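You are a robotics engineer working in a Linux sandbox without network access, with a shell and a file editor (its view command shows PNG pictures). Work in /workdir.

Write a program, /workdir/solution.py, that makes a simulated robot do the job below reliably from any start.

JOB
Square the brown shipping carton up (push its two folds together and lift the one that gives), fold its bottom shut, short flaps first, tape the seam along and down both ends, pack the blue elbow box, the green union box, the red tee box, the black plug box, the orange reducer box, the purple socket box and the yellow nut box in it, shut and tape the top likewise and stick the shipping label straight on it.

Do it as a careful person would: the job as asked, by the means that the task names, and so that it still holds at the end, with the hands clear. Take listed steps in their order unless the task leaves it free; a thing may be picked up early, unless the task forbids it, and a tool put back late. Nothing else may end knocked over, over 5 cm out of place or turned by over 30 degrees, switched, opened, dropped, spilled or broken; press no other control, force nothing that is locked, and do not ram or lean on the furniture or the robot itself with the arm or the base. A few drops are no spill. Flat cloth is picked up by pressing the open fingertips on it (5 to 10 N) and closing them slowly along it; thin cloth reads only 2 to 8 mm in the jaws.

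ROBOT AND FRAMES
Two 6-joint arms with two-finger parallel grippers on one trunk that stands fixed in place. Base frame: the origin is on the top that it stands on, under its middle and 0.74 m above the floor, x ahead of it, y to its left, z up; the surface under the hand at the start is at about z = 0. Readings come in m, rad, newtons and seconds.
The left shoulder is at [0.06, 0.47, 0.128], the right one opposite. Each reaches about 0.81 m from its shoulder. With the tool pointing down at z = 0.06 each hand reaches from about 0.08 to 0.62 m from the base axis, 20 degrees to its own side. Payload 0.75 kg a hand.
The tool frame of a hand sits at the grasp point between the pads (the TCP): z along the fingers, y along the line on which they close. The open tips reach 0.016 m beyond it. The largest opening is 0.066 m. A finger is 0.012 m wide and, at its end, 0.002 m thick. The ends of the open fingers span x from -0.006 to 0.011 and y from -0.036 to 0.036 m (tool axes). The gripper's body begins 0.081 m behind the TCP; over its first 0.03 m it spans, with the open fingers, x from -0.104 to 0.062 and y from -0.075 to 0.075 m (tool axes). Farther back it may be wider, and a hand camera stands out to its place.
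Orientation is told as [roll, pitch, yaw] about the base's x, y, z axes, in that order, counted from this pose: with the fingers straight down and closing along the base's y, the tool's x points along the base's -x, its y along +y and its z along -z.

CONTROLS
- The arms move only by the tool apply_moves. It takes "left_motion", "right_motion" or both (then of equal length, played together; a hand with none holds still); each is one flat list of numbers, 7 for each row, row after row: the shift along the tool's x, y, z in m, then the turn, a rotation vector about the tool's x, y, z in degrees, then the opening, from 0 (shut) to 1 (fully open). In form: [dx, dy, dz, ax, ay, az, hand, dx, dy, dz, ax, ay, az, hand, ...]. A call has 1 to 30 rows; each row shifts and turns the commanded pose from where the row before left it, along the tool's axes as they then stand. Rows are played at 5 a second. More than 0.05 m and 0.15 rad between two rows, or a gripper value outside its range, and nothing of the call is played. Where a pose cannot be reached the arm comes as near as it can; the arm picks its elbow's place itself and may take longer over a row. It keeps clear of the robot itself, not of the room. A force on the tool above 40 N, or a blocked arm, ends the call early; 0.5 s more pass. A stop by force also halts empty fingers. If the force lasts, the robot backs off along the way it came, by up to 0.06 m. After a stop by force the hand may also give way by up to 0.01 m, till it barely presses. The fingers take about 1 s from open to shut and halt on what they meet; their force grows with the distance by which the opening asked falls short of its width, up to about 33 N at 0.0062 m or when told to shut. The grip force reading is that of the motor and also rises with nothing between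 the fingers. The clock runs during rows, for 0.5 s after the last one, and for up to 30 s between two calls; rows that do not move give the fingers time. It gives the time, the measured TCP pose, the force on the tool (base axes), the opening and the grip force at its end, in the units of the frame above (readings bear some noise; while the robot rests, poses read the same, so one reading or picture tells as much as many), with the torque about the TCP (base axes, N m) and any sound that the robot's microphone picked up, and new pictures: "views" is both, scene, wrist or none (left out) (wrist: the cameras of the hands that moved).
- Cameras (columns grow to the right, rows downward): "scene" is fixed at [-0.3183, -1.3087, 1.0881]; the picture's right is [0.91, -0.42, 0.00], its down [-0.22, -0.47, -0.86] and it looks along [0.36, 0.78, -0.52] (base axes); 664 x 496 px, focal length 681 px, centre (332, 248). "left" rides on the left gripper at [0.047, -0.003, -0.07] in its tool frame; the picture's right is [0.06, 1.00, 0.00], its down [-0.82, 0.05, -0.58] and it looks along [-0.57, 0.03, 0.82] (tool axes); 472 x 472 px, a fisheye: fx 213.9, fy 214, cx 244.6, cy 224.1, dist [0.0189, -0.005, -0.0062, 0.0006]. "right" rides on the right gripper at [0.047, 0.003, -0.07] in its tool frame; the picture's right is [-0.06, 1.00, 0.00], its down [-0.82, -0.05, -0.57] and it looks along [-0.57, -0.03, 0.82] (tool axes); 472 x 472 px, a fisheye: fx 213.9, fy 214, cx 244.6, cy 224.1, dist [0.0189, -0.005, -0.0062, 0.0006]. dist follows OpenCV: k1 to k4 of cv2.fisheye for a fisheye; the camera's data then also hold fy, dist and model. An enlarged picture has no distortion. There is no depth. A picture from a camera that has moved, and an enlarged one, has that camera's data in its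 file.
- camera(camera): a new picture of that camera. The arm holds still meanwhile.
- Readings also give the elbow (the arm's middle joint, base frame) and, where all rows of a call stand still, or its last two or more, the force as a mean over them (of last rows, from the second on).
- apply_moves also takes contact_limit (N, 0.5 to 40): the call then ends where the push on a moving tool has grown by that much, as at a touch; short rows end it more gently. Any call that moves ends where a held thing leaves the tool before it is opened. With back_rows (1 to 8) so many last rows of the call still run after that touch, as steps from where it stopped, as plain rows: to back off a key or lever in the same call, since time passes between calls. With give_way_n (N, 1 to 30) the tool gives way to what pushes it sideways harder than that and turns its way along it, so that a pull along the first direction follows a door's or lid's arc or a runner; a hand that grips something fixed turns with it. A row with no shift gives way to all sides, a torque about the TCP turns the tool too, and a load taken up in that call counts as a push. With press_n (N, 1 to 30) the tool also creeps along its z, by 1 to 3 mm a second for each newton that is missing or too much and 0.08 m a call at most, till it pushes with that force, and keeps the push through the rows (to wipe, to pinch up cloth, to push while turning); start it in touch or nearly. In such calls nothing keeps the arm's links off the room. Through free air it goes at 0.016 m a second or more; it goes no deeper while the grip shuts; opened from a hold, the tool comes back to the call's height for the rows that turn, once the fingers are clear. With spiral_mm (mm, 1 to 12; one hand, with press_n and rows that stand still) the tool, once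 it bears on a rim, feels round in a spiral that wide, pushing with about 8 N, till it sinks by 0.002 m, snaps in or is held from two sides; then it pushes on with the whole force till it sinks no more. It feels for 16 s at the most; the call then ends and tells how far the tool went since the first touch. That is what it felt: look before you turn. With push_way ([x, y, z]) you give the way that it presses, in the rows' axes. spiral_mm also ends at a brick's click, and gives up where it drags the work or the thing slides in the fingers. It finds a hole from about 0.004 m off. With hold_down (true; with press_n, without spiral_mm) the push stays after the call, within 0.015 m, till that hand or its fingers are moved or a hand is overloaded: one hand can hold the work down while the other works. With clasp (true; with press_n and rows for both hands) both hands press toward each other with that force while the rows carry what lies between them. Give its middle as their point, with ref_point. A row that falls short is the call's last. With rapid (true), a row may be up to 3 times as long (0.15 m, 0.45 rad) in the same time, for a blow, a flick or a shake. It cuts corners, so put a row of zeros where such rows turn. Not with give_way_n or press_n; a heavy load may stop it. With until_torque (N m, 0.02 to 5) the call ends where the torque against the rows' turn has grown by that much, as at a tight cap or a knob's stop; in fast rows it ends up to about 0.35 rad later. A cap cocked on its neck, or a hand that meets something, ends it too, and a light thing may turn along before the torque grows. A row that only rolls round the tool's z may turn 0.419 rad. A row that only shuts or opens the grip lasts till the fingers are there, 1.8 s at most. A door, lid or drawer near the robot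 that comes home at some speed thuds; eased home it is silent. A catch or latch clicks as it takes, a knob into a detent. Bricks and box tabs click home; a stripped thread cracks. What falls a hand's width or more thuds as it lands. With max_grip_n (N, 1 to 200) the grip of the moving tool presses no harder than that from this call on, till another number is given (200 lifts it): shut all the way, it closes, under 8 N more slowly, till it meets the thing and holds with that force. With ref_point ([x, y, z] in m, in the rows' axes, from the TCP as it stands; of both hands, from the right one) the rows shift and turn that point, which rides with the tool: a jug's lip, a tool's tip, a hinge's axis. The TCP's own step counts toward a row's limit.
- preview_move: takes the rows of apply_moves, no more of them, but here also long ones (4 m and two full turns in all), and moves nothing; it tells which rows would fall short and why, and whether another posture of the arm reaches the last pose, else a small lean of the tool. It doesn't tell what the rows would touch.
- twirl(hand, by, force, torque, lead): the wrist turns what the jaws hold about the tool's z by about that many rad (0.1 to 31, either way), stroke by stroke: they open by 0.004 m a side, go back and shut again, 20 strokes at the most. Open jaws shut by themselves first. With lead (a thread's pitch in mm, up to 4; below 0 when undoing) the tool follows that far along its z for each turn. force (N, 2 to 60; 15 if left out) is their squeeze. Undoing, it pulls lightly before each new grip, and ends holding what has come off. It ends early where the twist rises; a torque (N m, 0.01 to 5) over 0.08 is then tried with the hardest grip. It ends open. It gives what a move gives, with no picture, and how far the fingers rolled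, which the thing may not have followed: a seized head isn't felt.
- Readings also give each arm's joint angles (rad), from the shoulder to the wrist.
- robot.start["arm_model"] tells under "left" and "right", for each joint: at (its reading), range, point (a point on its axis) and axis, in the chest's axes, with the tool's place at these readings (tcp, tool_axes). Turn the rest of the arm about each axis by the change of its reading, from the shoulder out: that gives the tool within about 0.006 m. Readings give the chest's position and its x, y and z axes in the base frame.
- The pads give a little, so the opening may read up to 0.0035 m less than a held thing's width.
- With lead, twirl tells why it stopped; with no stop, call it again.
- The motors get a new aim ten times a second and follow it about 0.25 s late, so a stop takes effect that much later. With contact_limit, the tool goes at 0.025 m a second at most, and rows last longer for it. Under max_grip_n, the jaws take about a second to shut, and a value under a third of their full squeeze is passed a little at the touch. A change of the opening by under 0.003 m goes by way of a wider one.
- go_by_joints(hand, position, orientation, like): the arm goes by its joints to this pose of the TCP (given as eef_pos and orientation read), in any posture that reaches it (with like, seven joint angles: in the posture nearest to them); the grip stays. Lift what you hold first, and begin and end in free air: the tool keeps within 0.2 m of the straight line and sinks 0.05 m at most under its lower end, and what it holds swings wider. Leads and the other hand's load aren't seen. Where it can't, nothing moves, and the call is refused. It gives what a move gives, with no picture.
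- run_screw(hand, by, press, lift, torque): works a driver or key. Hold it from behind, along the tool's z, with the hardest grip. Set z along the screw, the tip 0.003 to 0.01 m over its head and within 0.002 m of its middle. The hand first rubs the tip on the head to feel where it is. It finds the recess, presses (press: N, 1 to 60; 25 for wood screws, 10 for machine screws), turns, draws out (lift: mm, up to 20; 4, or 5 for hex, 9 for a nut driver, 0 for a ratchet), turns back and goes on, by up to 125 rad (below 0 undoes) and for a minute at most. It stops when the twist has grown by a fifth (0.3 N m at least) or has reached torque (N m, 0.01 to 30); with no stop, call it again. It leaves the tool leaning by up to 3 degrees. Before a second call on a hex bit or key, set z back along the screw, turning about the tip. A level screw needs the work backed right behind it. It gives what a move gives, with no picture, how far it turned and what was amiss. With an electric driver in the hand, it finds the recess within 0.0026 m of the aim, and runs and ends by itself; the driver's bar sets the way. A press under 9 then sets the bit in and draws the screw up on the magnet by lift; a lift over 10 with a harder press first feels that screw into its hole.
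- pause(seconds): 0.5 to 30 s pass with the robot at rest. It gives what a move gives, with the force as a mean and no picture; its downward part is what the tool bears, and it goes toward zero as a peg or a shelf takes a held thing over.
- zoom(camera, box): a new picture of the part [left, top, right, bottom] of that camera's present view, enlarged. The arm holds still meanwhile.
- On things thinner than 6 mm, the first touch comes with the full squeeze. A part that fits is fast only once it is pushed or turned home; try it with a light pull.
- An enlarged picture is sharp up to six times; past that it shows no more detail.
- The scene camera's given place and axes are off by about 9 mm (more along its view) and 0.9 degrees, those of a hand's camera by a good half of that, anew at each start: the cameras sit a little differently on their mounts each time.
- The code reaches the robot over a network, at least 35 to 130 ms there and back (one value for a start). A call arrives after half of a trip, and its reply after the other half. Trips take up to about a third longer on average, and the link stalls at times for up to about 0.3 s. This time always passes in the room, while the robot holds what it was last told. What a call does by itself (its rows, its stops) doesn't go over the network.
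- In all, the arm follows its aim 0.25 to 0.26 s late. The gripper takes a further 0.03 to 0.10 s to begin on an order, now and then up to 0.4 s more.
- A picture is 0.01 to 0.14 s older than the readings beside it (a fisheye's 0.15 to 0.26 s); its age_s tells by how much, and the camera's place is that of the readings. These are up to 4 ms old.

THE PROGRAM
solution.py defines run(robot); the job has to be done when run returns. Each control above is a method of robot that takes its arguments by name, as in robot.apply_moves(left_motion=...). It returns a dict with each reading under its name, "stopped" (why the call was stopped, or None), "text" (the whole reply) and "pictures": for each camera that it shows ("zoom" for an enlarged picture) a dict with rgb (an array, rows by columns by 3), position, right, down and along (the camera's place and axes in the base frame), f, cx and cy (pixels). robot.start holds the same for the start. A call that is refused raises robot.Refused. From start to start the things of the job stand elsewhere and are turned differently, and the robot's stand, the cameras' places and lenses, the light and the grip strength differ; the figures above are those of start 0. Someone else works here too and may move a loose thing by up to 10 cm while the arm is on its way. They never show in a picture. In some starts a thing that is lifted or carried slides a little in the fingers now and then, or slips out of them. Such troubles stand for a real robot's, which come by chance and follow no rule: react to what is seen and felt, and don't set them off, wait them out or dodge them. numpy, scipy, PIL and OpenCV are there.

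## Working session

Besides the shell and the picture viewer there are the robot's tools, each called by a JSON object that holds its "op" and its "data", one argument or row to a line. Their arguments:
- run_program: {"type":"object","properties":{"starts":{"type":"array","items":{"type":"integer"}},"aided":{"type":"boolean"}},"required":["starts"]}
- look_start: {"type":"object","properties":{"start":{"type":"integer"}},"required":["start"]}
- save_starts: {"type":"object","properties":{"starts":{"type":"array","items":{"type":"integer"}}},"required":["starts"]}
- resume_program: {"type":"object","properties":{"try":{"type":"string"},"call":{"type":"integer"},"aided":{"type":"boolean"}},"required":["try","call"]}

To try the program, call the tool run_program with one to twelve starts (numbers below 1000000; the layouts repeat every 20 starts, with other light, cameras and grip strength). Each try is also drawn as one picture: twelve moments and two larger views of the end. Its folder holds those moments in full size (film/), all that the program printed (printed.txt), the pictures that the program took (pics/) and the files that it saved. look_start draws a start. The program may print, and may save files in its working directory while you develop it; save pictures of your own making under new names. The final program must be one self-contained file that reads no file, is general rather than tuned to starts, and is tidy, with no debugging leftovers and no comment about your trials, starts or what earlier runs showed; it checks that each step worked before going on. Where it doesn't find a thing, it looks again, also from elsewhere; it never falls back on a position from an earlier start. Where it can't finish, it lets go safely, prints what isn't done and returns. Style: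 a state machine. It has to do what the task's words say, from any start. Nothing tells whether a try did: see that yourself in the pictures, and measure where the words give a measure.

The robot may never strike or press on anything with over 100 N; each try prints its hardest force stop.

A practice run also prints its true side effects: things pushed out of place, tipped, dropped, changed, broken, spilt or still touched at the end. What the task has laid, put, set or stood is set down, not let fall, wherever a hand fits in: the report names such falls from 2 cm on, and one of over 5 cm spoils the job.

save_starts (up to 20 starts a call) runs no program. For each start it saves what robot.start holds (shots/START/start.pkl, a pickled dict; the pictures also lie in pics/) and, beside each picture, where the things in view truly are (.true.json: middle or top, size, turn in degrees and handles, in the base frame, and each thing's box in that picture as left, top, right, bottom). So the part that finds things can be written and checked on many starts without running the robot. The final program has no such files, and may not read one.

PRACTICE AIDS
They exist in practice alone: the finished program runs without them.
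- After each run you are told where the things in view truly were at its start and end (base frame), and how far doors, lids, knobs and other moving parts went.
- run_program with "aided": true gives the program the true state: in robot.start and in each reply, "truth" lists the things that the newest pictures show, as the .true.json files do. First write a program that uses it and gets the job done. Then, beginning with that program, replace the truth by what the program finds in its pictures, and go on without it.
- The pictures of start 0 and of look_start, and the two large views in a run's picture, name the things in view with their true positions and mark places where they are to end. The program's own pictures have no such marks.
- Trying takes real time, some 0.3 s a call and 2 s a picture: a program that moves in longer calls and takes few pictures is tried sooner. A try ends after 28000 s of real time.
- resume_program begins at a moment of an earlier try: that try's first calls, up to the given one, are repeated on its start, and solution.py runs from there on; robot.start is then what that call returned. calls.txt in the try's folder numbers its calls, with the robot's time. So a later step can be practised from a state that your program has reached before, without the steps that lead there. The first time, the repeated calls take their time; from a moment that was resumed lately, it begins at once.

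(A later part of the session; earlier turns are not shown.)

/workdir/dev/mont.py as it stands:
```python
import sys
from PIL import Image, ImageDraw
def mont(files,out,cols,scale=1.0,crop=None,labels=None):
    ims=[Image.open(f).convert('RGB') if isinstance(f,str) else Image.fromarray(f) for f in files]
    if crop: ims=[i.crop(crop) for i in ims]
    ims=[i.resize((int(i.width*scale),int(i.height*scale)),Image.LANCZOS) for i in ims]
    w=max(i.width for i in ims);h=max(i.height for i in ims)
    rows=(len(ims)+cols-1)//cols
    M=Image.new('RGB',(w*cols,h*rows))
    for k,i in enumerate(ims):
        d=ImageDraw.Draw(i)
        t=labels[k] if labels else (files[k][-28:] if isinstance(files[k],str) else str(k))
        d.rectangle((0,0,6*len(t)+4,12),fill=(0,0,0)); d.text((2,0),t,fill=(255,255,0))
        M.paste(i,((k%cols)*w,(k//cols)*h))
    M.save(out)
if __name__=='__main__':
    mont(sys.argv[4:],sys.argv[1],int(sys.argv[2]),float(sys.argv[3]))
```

View /workdir/tmp/m1.png

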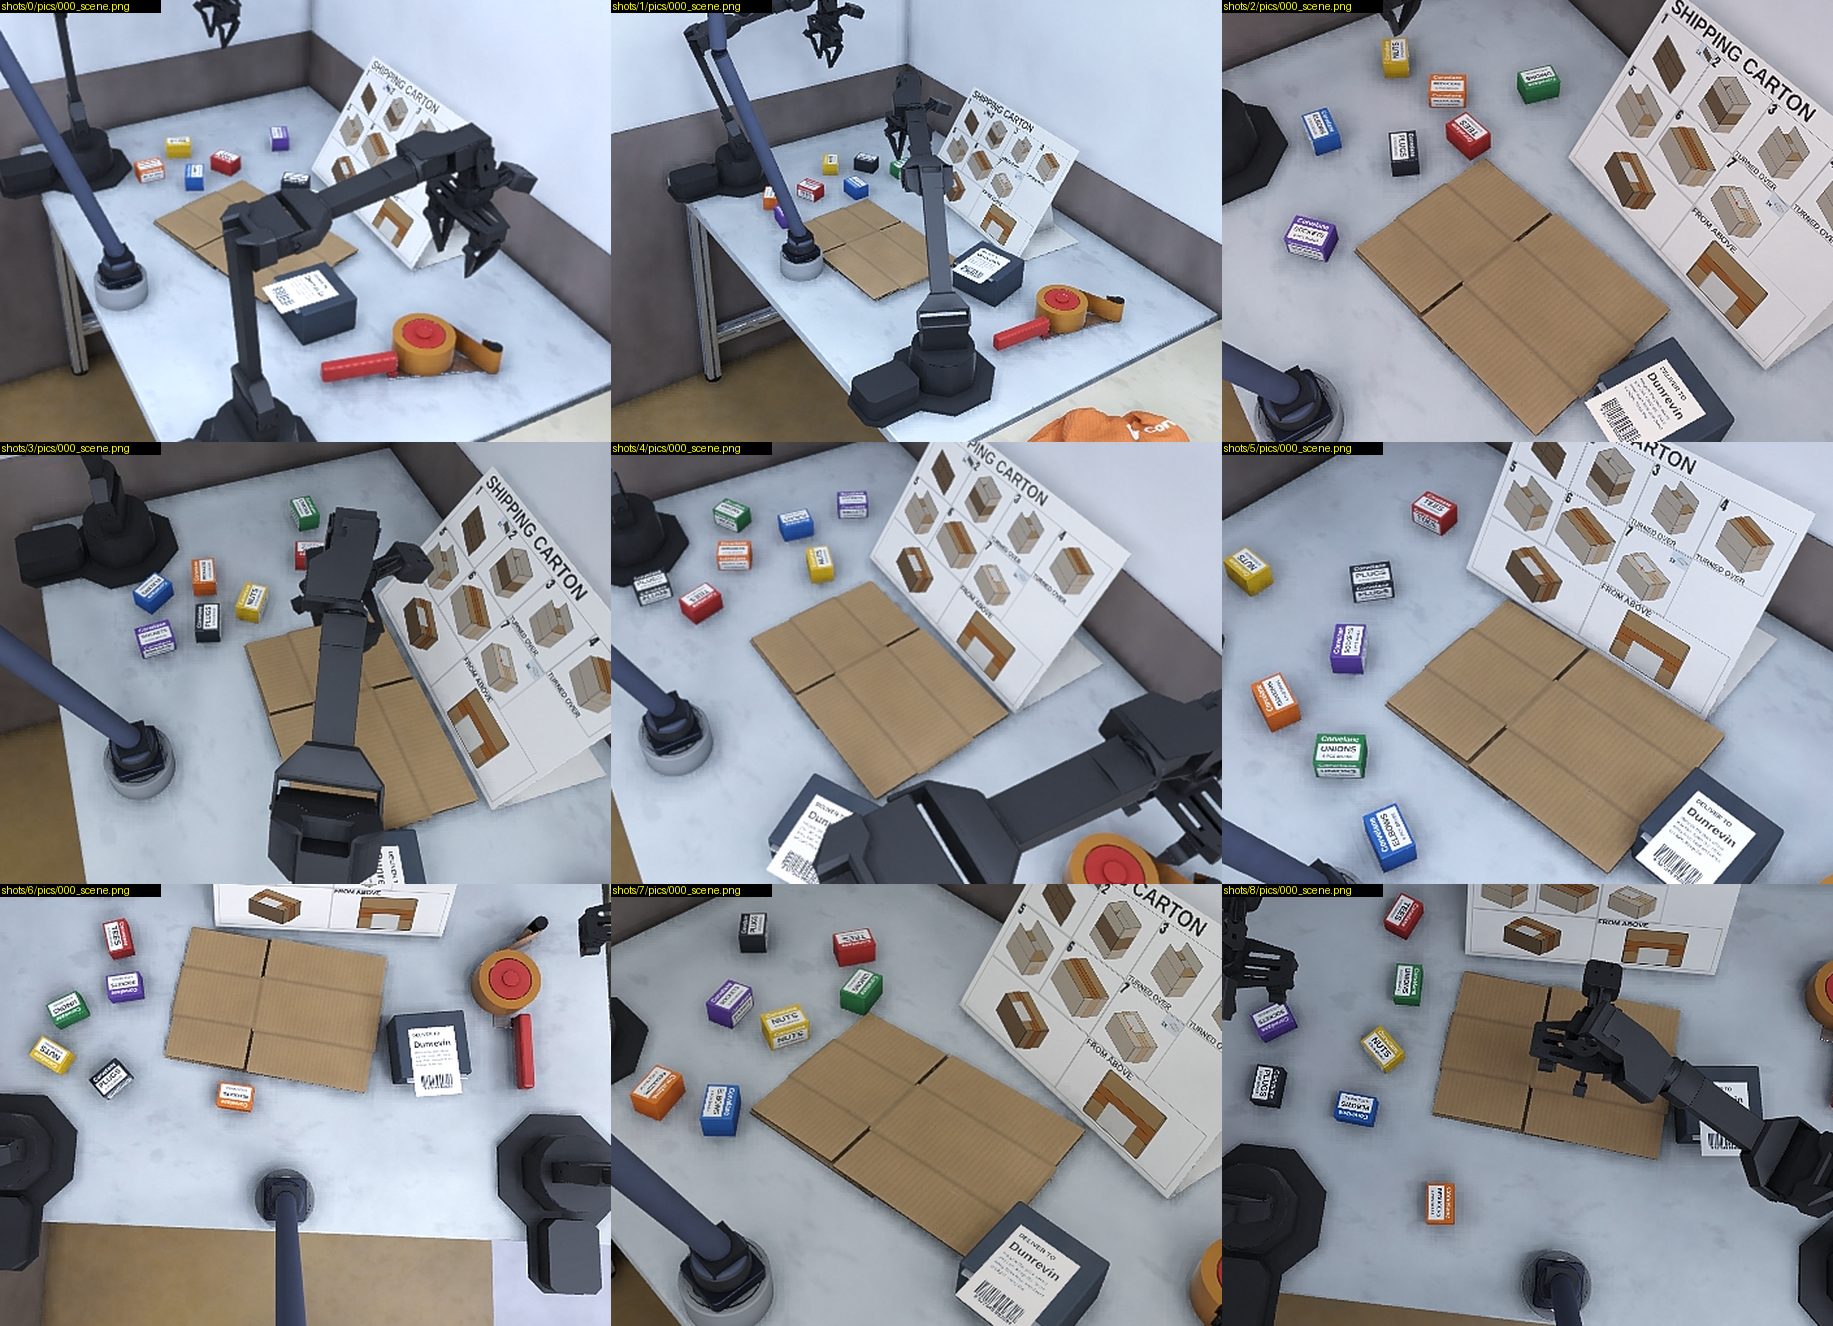

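View /workdir/tmp/m2.png

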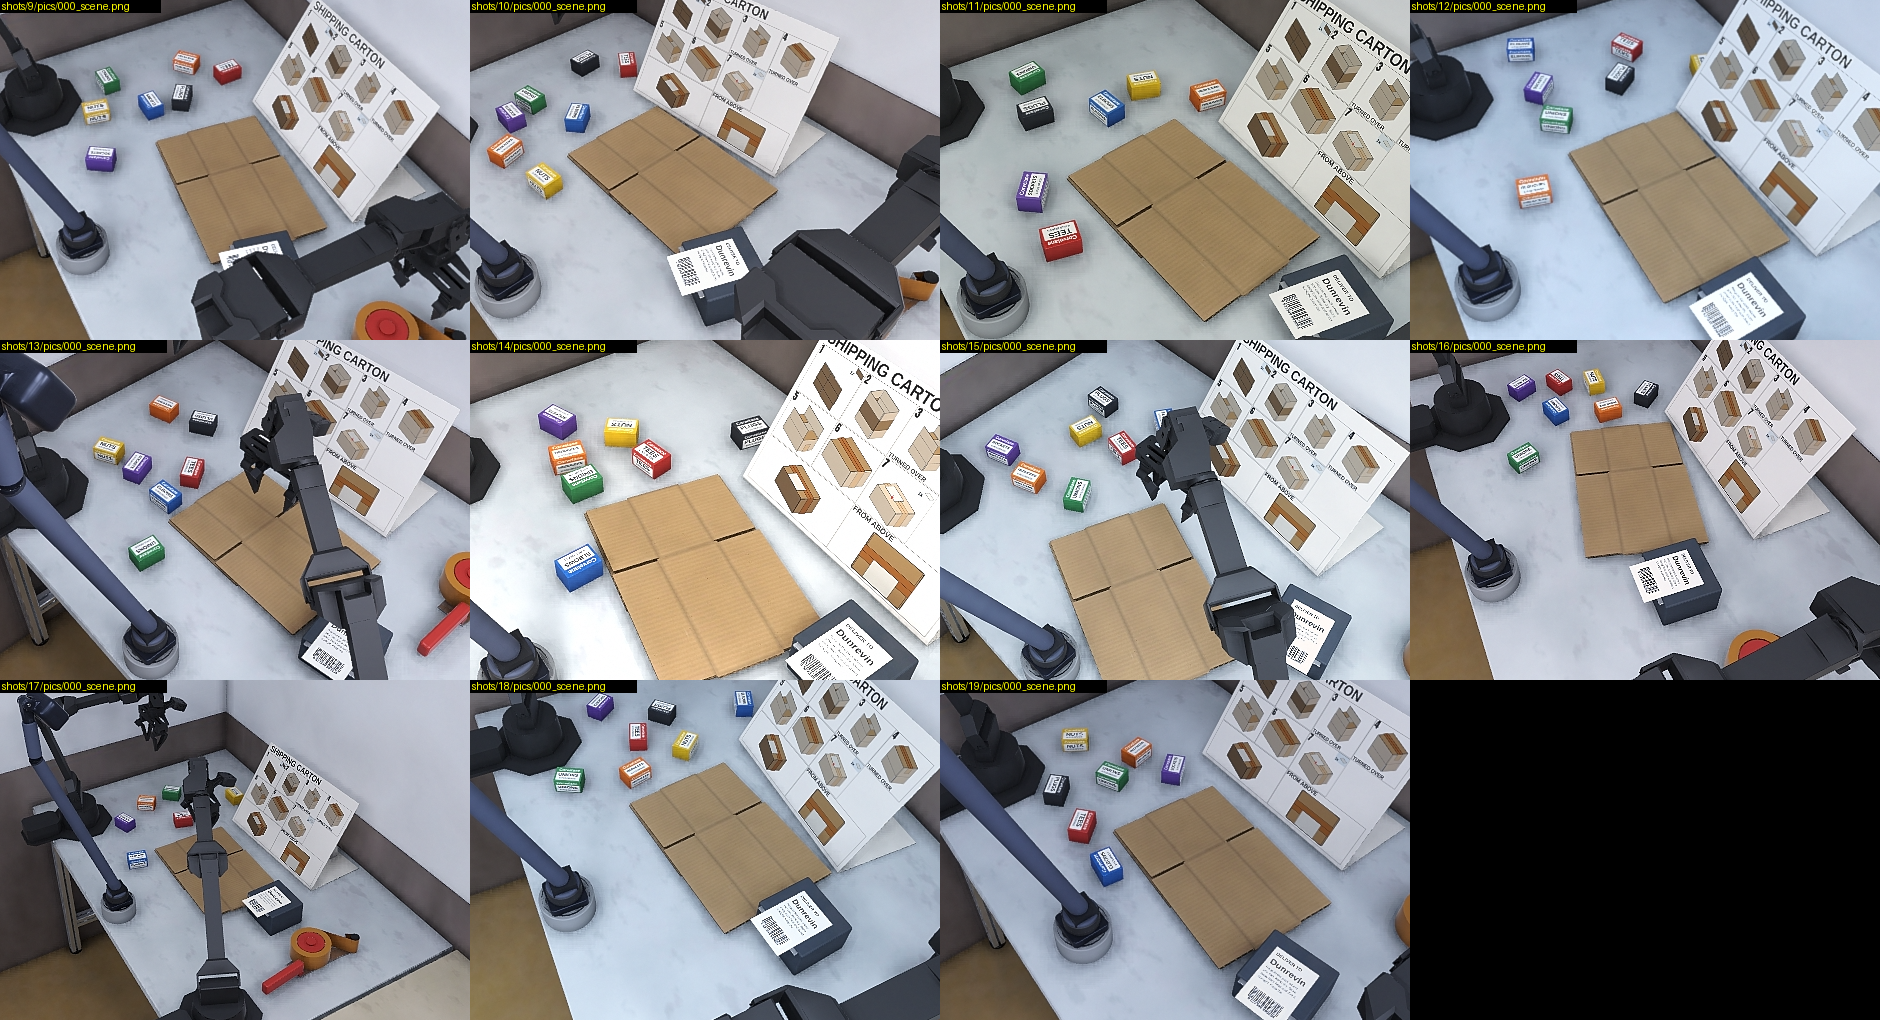

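```bash
cd /workdir; python3 - <<'E'
import pickle,numpy as np,json
np.set_printoptions(precision=2,suppress=True)
for i in range(20):
    d=pickle.load(open(f'shots/{i}/start.pkl','rb'))
    s=d['pictures']['scene']
    T={}
    for c in ('scene','left','right'):
        T.update({t['name']:t for t in json.load(open(f'shots/{i}/pics/000_{c}.true.json'))['things']})
    g=T.get('red tape gun'); l=T.get('carton leaflet')
    print(i,s['position'],s['along'],int(s['f']),'L',np.array(d['left_eef_pos']),'R',np.array(d['right_eef_pos']),np.array(d['right_orientation'])[2].round(2),'gun',g and (g['centre'][:2],g['yaw']),'leaf',l and (l['centre'][:2],l['yaw']))
print(set(k for k in T))
E
cat > solution.py <<'E'
import numpy as np
from PIL import Image
def run(robot):
    for n,box in enumerate([[400,0,664,264],[330,100,600,370]]):
        r=robot.zoom(camera='scene',box=box)
        print(r['text'])
        print({k:(v if k!='rgb' else v.shape) for k,v in r['pictures']['zoom'].items()})
    r=robot.go_by_joints(hand='right',position=[0.36,-0.05,0.25],orientation=[0,-0.3,0.3])
    print(r['text'])
    r=robot.camera(camera='right')
    print(r['text'])
    r=robot.zoom(camera='right',box=[100,100,370,370])
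    print({k:(v if k!='rgb' else v.shape) for k,v in r['pictures']['zoom'].items()})
    print(robot.preview_move(right_motion=[0,0,-0.3,0,0,0,1]))
    print(dir(robot))
E
```

```text
0 [-0.32 -1.31  1.09] [ 0.36  0.78 -0.52] 681 L [0.39 0.44 0.29] R [ 0.4  -0.47  0.28] 0.0 gun ([0.382, -0.39], -13.0) leaf None
1 [-0.76 -1.53  1.21] [ 0.48  0.73 -0.49] 681 L [0.32 0.43 0.31] R [0.29 0.   0.21] 0.0 gun None leaf ([0.547, -0.044], -93.0)
2 [-0.01 -0.43  0.95] [ 0.33  0.53 -0.78] 613 L [0.3  0.32 0.29] R [ 0.4  -0.47  0.2 ] 0.0 gun ([0.337, -0.429], 22.0) leaf None
3 [ 0.04 -0.45  0.89] [ 0.19  0.57 -0.8 ] 479 L [0.37 0.39 0.28] R [0.29 0.   0.21] 0.0 gun None leaf None
4 [-0.03 -0.62  0.89] [ 0.31  0.6  -0.74] 542 L [0.37 0.46 0.27] R [ 0.4  -0.47  0.2 ] 0.0 gun ([0.375, -0.471], -7.0) leaf None
5 [-0.16 -0.39  0.95] [ 0.46  0.46 -0.76] 681 L [0.32 0.38 0.29] R [ 0.4  -0.47  0.2 ] 0.0 gun ([0.351, -0.431], 7.0) leaf None
6 [0.03 0.03 1.1 ] [ 0.17  0.01 -0.99] 486 L [0.31 0.48 0.24] R [ 0.4  -0.47  0.2 ] -0.0 gun ([0.355, -0.391], 1.0) leaf None
7 [-0.19 -0.45  0.86] [ 0.46  0.52 -0.72] 654 L [0.28 0.31 0.32] R [ 0.4  -0.47  0.2 ] 0.0 gun ([0.377, -0.402], 4.0) leaf None
8 [-0.05  0.1   1.38] [ 0.27  0.03 -0.96] 681 L [0.32 0.45 0.29] R [0.29 0.   0.21] 0.0 gun None leaf None
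9 [-0.17 -0.81  1.12] [ 0.33  0.63 -0.7 ] 681 L [0.34 0.46 0.23] R [ 0.4  -0.47  0.21] -0.0 gun ([0.357, -0.44], -7.0) leaf None
10 [-0.18 -0.57  0.82] [ 0.5   0.56 -0.66] 561 L [0.36 0.39 0.23] R [ 0.4  -0.47  0.2 ] -0.0 gun ([0.361, -0.424], 5.0) leaf None
11 [-0.1  -0.55  0.87] [ 0.37  0.61 -0.7 ] 667 L [0.3  0.29 0.32] R [ 0.4  -0.47  0.21] 0.0 gun ([0.455, -0.487], 1.0) leaf None
12 [-0.04 -0.52  0.89] [ 0.31  0.61 -0.73] 615 L [0.33 0.45 0.31] R [ 0.4  -0.47  0.2 ] 0.0 gun ([0.329, -0.403], 11.0) leaf None
13 [-0.34 -0.52  1.12] [ 0.45  0.51 -0.74] 681 L [0.36 0.38 0.32] R [0.29 0.01 0.21] 0.0 gun None leaf None
14 [-0.11 -0.49  0.85] [ 0.41  0.59 -0.69] 677 L [0.28 0.43 0.32] R [ 0.4  -0.47  0.2 ] 0.0 gun ([0.343, -0.409], 3.0) leaf None
15 [-0.22 -0.46  1.16] [ 0.43  0.45 -0.78] 681 L [0.33 0.46 0.31] R [0.29 0.   0.21] 0.0 gun None leaf None
16 [-0.   -0.57  0.91] [ 0.27  0.59 -0.76] 526 L [0.36 0.41 0.24] R [ 0.4  -0.47  0.2 ] 0.0 gun ([0.327, -0.381], 15.0) leaf None
17 [-0.48 -1.37  1.41] [ 0.39  0.7  -0.59] 681 L [0.31 0.38 0.29] R [0.29 0.01 0.21] 0.0 gun None leaf None
18 [-0.03 -0.56  0.9 ] [ 0.27  0.58 -0.77] 537 L [0.35 0.37 0.31] R [ 0.4  -0.47  0.2 ] -0.0 gun ([0.465, -0.431], -5.0) leaf None
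19 [-0.22 -0.49  0.9 ] [ 0.4   0.55 -0.74] 580 L [0.25 0.34 0.34] R [ 0.4  -0.47  0.2 ] 0.0 gun ([0.465, -0.364], 20.0) leaf None
{'brown shipping carton left bottom flap', 'red tee box', 'red tape gun', 'brown shipping carton left wall', 'black plug box', 'green union box', 'brown shipping carton', 'purple socket box', 'brown shipping carton right wall', 'orange reducer box', 'shipping label', 'yellow nut box', 'blue elbow box', 'label feeder', 'brown shipping carton right top flap', 'brown shipping carton inside'}
```

{"op": "run_program", "data": {
  "starts": [2]
}}

```text
start 2: the program ran to its end; ended at 2 s after 6 calls; force stops 0; side effects: none; picture: runs/002_start2/film.png
truly, at the start (base frame, m): brown shipping carton middle [0.307, 0.112, 0.002], turned -79.0 degrees; blue elbow box middle [0.214, 0.41, 0.018], turned -96.0 degrees; brown shipping carton inside top [0.263, 0.104, 0.079], turned -79.0 degrees; green union box middle [0.561, 0.32, 0.018], turned 167.0 degrees; red tee box middle [0.405, 0.283, 0.018], turned 99.0 degrees; black plug box middle [0.303, 0.304, 0.018], turned -114.0 degrees; orange reducer box middle [0.426, 0.385, 0.018], turned -32.0 degrees; purple socket box middle [0.118, 0.233, 0.018], turned -48.0 degrees; yellow nut box middle [0.39, 0.498, 0.018], turned 64.0 degrees; shipping label middle [0.34, -0.22, 0.075], turned -94.0 degrees; red tape gun middle [0.337, -0.429, 0.029], turned 22.0 degrees; label feeder middle [0.366, -0.222, 0.038], turned -94.0 degrees; brown shipping carton left wall middle [0.3, 0.147, 0.008], turned to 2.0 degrees (shut 90.0, open 0.0); brown shipping carton left top flap middle [0.384, 0.163, 0.008], turned to 0.0 degrees (shut 90.0, open 0.0); brown shipping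 carton left bottom flap middle [0.217, 0.131, 0.008], turned to 0.0 degrees (shut 90.0, open 0.0); brown shipping carton front top flap middle [0.394, 0.129, 0.002], turned to 0.0 degrees (shut 90.0, open 0.0)
truly, at the end (base frame, m): brown shipping carton middle [0.307, 0.112, 0.002], turned -79.0 degrees; blue elbow box middle [0.214, 0.41, 0.018], turned -96.0 degrees; brown shipping carton inside top [0.263, 0.104, 0.079], turned -79.0 degrees; green union box middle [0.561, 0.32, 0.018], turned 167.0 degrees; red tee box middle [0.405, 0.283, 0.018], turned 99.0 degrees; black plug box middle [0.303, 0.304, 0.018], turned -114.0 degrees; orange reducer box middle [0.426, 0.385, 0.018], turned -32.0 degrees; purple socket box middle [0.118, 0.233, 0.018], turned -48.0 degrees; yellow nut box middle [0.39, 0.498, 0.018], turned 64.0 degrees; shipping label middle [0.34, -0.22, 0.075], turned -94.0 degrees; brown shipping carton back wall middle [0.335, -0.035, 0.011], turned to 178.0 degrees (shut 90.0, open 0.0); brown shipping carton back top flap middle [0.423, -0.018, 0.011], turned to 0.0 degrees (shut 90.0, open 0.0); brown shipping carton back bottom flap middle [0.248, -0.052, 0.011], turned to 0.0 degrees (shut 90.0, open 0.0); label feeder middle [0.366, -0.222, 0.038], turned -94.0 degrees; carton leaflet middle [0.621, -0.032, 0.133], turned -89.0 degrees; brown shipping carton front top flap middle [0.394, 0.129, 0.002], turned to 0.0 degrees (shut 90.0, open 0.0)
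truly, parts that move: brown shipping carton left wall turns from 90 (shut) to 0 (open) degrees: 2 at the start, 2 to 2 on the way, 2 at the end; brown shipping carton left top flap turns from 90 (shut) to 0 (open) degrees: 0 at the start, 0 to 0 on the way, 0 at the end; brown shipping carton left bottom flap turns from 90 (shut) to 0 (open) degrees: 0 at the start, 0 to 0 on the way, 0 at the end; brown shipping carton front top flap turns from 90 (shut) to 0 (open) degrees: 0 at the start, 0 to 0 on the way, 0 at the end; brown shipping carton back wall turns from 90 (shut) to 0 (open) degrees: 178 at the start, 178 to 178 on the way, 178 at the end; brown shipping carton back top flap turns from 90 (shut) to 0 (open) degrees: 0 at the start, 0 to 0 on the way, 0 at the end; brown shipping carton right top flap turns from 90 (shut) to 0 (open) degrees: -0 at the start, -0 to -0 on the way, -0 at the end; brown shipping carton back bottom flap turns from 90 (shut) to 0 (open) degrees: 0 at the start, 0 to 0 on the way, 0 at the end
1.88 times; it has an f, cx and cy of its own
{'position': array([-0.0051, -0.4292,  0.9507]), 'right': array([ 0.8479, -0.5302,  0.    ]), 'down': array([-0.4152, -0.664 , -0.6219]), 'along': array([ 0.3297,  0.5273, -0.7831]), 'f': 1153.4, 'cx': 40.2, 'cy': 465.9, 'age_s': 0.034, 'rgb': (496, 664, 3)}
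1.84 times; it has an f, cx and cy of its own
{'position': array([-0.0051, -0.4292,  0.9507]), 'right': array([ 0.8479, -0.5302,  0.    ]), 'down': array([-0.4152, -0.664 , -0.6219]), 'along': array([ 0.3297,  0.5273, -0.7831]), 'f': 1127.7, 'cx': 87.7, 'cy': 271.9, 'age_s': 0.034, 'rgb': (496, 664, 3)}
time_s: 2.2
left_eef_pos: [0.3037, 0.3224, 0.2856]
left_orientation: [0.005, 0.007, -0.002]
left_contact_force: [0.4, -0.2, 0.6]
left_ft_torque: [0.16, 0.22, 0.0]
left_width: 0.0662
left_grasp_force: 0.1
left_joint angles: [0.545, -0.225, 0.0, 1.625, 0.0, 1.752, 0.543]
left_elbow: [0.0536, 0.4772, 0.4366]
right_eef_pos: [0.3597, -0.0526, 0.2423]
right_orientation: [-0.014, -0.283, 0.306]
right_contact_force: [-10.0, -16.3, -8.4]
right_ft_torque: [-0.17, 0.23, 0.01]
right_width: 0.0658
right_grasp_force: 0.1
right_joint angles: [1.023, 0.424, 0.0, 0.955, -0.194, 1.557, 0.702]
right_elbow: [0.1545, -0.3194, 0.3757]
chest position: [-0.0001, -0.0001, 0.1278]
chest axes: [[1.0, 0.0, 0.0], [0.0, 1.0, 0.0], [0.0, 0.0, 1.0]]
taken
{'position': array([ 0.2984, -0.0694,  0.2963]), 'right': array([-0.2425,  0.9702,  0.0035]), 'down': array([0.6063, 0.1487, 0.7811]), 'along': array([ 0.7573,  0.1916, -0.6243]), 'f': 263.0, 'cx': 259.7, 'cy': 209.0, 'age_s': 0.22, 'rgb': (472, 472, 3)}
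{'stopped': None, 'text': 'right hand would fall short: row 1 (row 1: the arm is stretched; short by 0.2 m and 0.0 rad; no clear posture reaches the last pose from here)', 'right hand would fall short': 'row 1 (row 1: the arm is stretched; short by 0.2 m and 0.0 rad; no clear posture reaches the last pose from here)', 'pictures': {}}
['Refused', '__class__', '__delattr__', '__dict__', '__dir__', '__doc__', '__eq__', '__firstlineno__', '__format__', '__ge__', '__getattr__', '__getattribute__', '__getstate__', '__gt__', '__hash__', '__init__', '__init_subclass__', '__le__', '__lt__', '__module__', '__ne__', '__new__', '__reduce__', '__reduce_ex__', '__repr__', '__setattr__', '__sizeof__', '__static_attributes__', '__str__', '__subclasshook__', '__weakref__', '_answer', '_n', 'start']
```

```bash
cd /workdir; ls -R runs/002_start2; cat runs/002_start2/calls.txt; python3 dev/mont.py tmp/m1.png 2 1.3 runs/002_start2/pics/*.png
```

```text
runs/002_start2:
calls.txt
film
film.png
pics
printed.txt
solution.py

runs/002_start2/film:
00_0s.png
01_0s.png
02_0s.png
03_0s.png
04_0s.png
05_0s.png
06_2s.png
07_2s.png
08_2s.png
09_2s.png
10_2s.png
11_2s.png

runs/002_start2/pics:
000_left.json
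000_left.png
000_right.json
000_right.png
000_scene.json
000_scene.png
001_zoom.json
001_zoom.png
002_zoom.json
002_zoom.png
004_right.json
004_right.png
005_zoom.json
005_zoom.png
1 0.1 s zoom
2 0.2 s zoom
3 2.2 s go_by_joints
4 2.2 s camera
5 2.3 s zoom
6 2.4 s preview_move
```

View /workdir/tmp/m1.png

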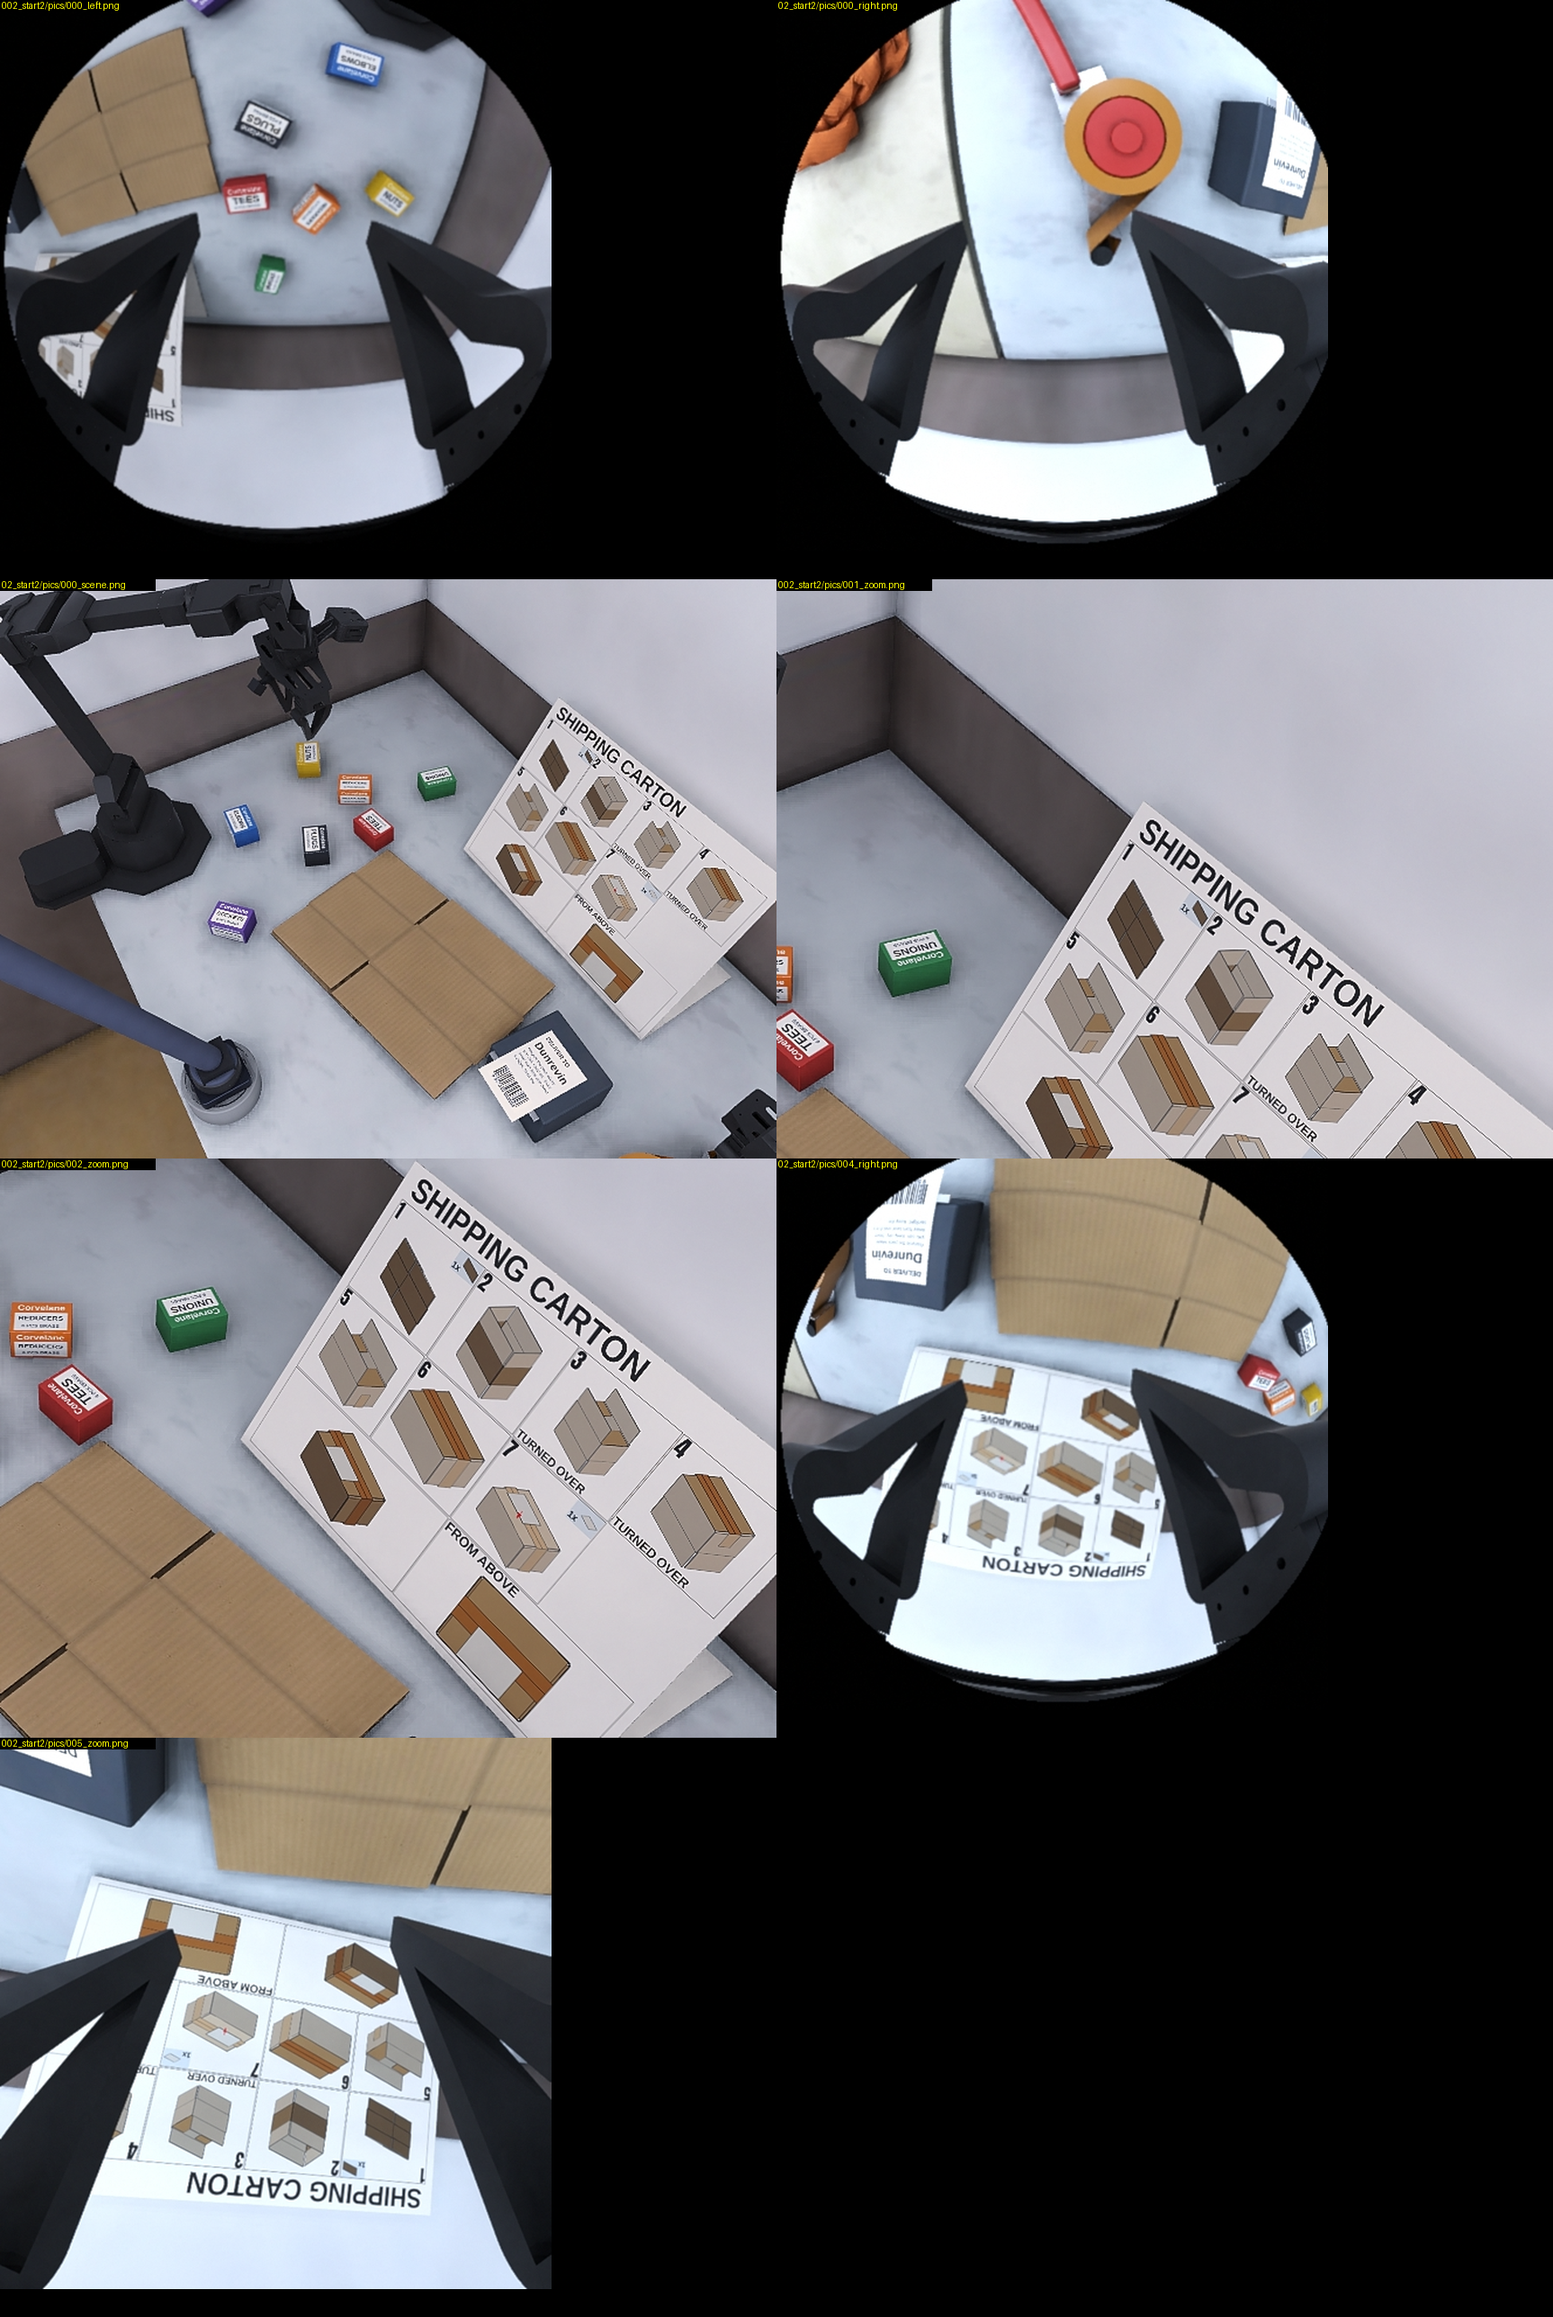

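View /workdir/runs/002_start2/film.png

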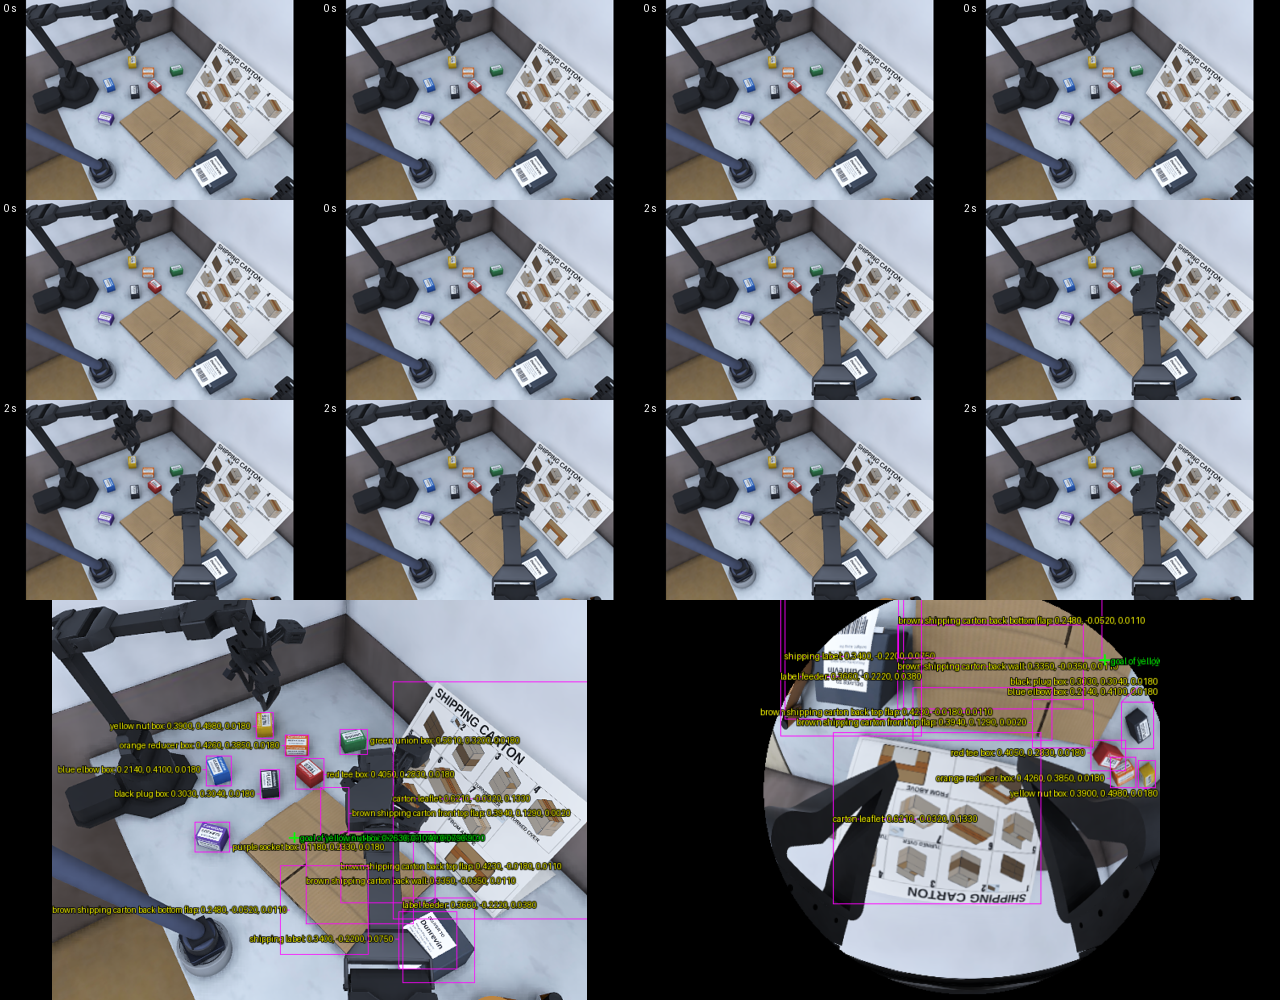

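```bash
cd /workdir; cat > dev/base.py <<'E'
import numpy as np, cv2, pickle, json
from scipy.spatial.transform import Rotation as Rot
np.set_printoptions(precision=4,suppress=True,linewidth=200)
R0=np.diag([-1.,1.,-1.])
def rpy2R(o): return Rot.from_euler('xyz',o).as_matrix()@R0
def R2rpy(R): return Rot.from_matrix(R@R0.T).as_euler('xyz')
def rv(v): return Rot.from_rotvec(np.asarray(v,float)).as_matrix()
def rlog(R): return Rot.from_matrix(R).as_rotvec()
def unit(v): v=np.asarray(v,float); return v/np.linalg.norm(v)
def frame(z,y):
    z=unit(z); y=np.asarray(y,float); y=unit(y-z*(y@z)); return np.column_stack([np.cross(y,z),y,z])
def Rz(a): return rv([0,0,a])
def Ry(a): return rv([0,a,0])
def Rx(a): return rv([a,0,0])
D=np.pi/180
class Bot:
    def __init__(s,robot):
        s.r=robot; s.last=robot.start
        s.cmd={h:[*s.pose(h),min(1,robot.start[h+'_width']/0.066)] for h in('left','right')}
    def pose(s,h): return np.array(s.last[h+'_eef_pos']),rpy2R(s.last[h+'_orientation'])
    def rows(s,h,way):
        p,R,g=s.cmd[h]; out=[]
        for q,Q,gg in way:
            out.append([*(R.T@(q-p)),*np.degrees(rlog(R.T@Q)),gg]); p,R=q,Q
        return out
    def line(s,a,b,n):
        w=rlog(a[1].T@b[1])
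        return [(a[0]+(b[0]-a[0])*k/n,a[1]@rv(w*k/n),b[2]) for k in range(1,n+1)]
    def play(s,ways,**kw):
        n=len(next(iter(ways.values())))
        for i in range(0,n,30):
            a={h+'_motion':[float(x) for r in s.rows(h,w[i:i+30]) for x in r] for h,w in ways.items()}
            s.last=s.r.apply_moves(views='none',**a,**kw)
            for h,w in ways.items(): s.cmd[h]=list(w[i:i+30][-1])
            if s.last['stopped']:
                print('STOP',s.last['stopped']); 
                for h in ways: s.cmd[h][:2]=s.pose(h)
                break
        return s.last
    def go(s,step=0.03,turn=0.12,kw={},**t):
        T={}
        for h,v in t.items():
            c=s.cmd[h]; v=list(v)+[None]*(3-len(v))
            T[h]=[c[0] if v[0] is None else np.asarray(v[0],float),c[1] if v[1] is None else v[1],c[2] if v[2] is None else v[2]]
        n=max(max(int(np.ceil(np.linalg.norm(T[h][0]-s.cmd[h][0])/step)),int(np.ceil(np.linalg.norm(rlog(s.cmd[h][1].T@T[h][1]))/turn)),1) for h in T)
        return s.play({h:s.line(s.cmd[h],T[h],n) for h in T},**kw)
    def show(s,h,tag=''):
        p,R=s.pose(h); c=s.cmd[h]
        print(tag,h,'t',s.last['time_s'],'p',p,'err mm',((p-c[0])*1000).round(1),'rot',np.degrees(rlog(R@c[1].T)).round(1),'F',s.last[h+'_contact_force'],'w',s.last[h+'_width'],'gf',s.last[h+'_grasp_force'],'q',s.last[h+'_joint angles'])
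    def truth(s,rep=None):
        rep=rep or s.last
        t=rep.get('truth') or []
        if isinstance(t,dict): t=t.get('things',t)
        return {x['name']:x for x in t}
def project(c,P):
    P=np.atleast_2d(P)-c['position']; x=P@c['right']; y=P@c['down']; z=P@c['along']
    if c.get('model')=='fisheye':
        r=np.hypot(x,y)+1e-12; t=np.arctan2(r,z); k=c['dist']; td=t*(1+k[0]*t**2+k[1]*t**4+k[2]*t**6+k[3]*t**8)
        return np.column_stack([c['cx']+c['f']*td*x/r,c['cy']+c['fy']*td*y/r])
    return np.column_stack([c['cx']+c['f']*x/z,c['cy']+c['f']*y/z])
def zoom_at(b,camname,cam,P,half):
    u=project(cam,P)[0]; H,W=cam['rgb'].shape[:2]
    d=np.linalg.norm(np.asarray(P)-cam['position']); r=cam['f']*half/d; rw=r*W/H
    box=[max(0,u[0]-rw),max(0,u[1]-r),min(W,u[0]+rw),min(H,u[1]+r)]
    return b.r.zoom(camera=camname,box=[int(round(x)) for x in box])['pictures']['zoom']
E
cat > dev/e1.py <<'E'
def run(robot):
    b=Bot(robot)
    print(type(robot.start['truth']),str(robot.start['truth'])[:200])
    sc=robot.start['pictures']['scene']
    b.show('right','start')
    G=np.array([0.337,-0.429,0.029]); 
    def look(h,campos,target,up,half):
        al=unit(np.asarray(target)-campos)
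        y=unit(np.cross(up,al))
        z=rv(y*35*D)@al
        R=frame(z,y); p=campos-R@np.array([0.047,0,-0.07])
        b.go(**{h:(p,R,1)})
        b.show(h)
        c=robot.camera(camera=h)['pictures'][h]
        print(' cam',c['position'],c['along'])
        zoom_at(b,h,c,target,half)
    for k in range(3):
        b.go(right=(None,None,1)); b.show('right','still')
    H=G+Rz(22*D)@np.array([0.10,0,0])
    look('right',H+np.array([-0.001,0,0.25]),H,[1,0,0],0.07)
    look('right',H+np.array([0.0,-0.17,0.17]),H,[1,0,0],0.07)
    look('right',H+np.array([0.0,0.15,0.22]),H,[1,0,0],0.07)
    look('right',H+np.array([0.1,0.0,0.22]),H,[1,0,0],0.07)
    H=G+Rz(22*D)@np.array([-0.05,0,0])
    look('right',H+np.array([0.0,-0.17,0.2]),H,[1,0,0],0.1)
    H=np.array([0.32,-0.22,0.07])
    look('right',H+np.array([-0.03,-0.15,0.15]),H,[1,0,0],0.08)
    for P in ([0.58,0.06,0.12],[0.58,-0.12,0.12],[0.55,-0.03,0.05]):
        zoom_at(b,'scene',sc,P,0.09)
E
cat dev/base.py dev/e1.py > solution.py
```

```text
(no output)
```

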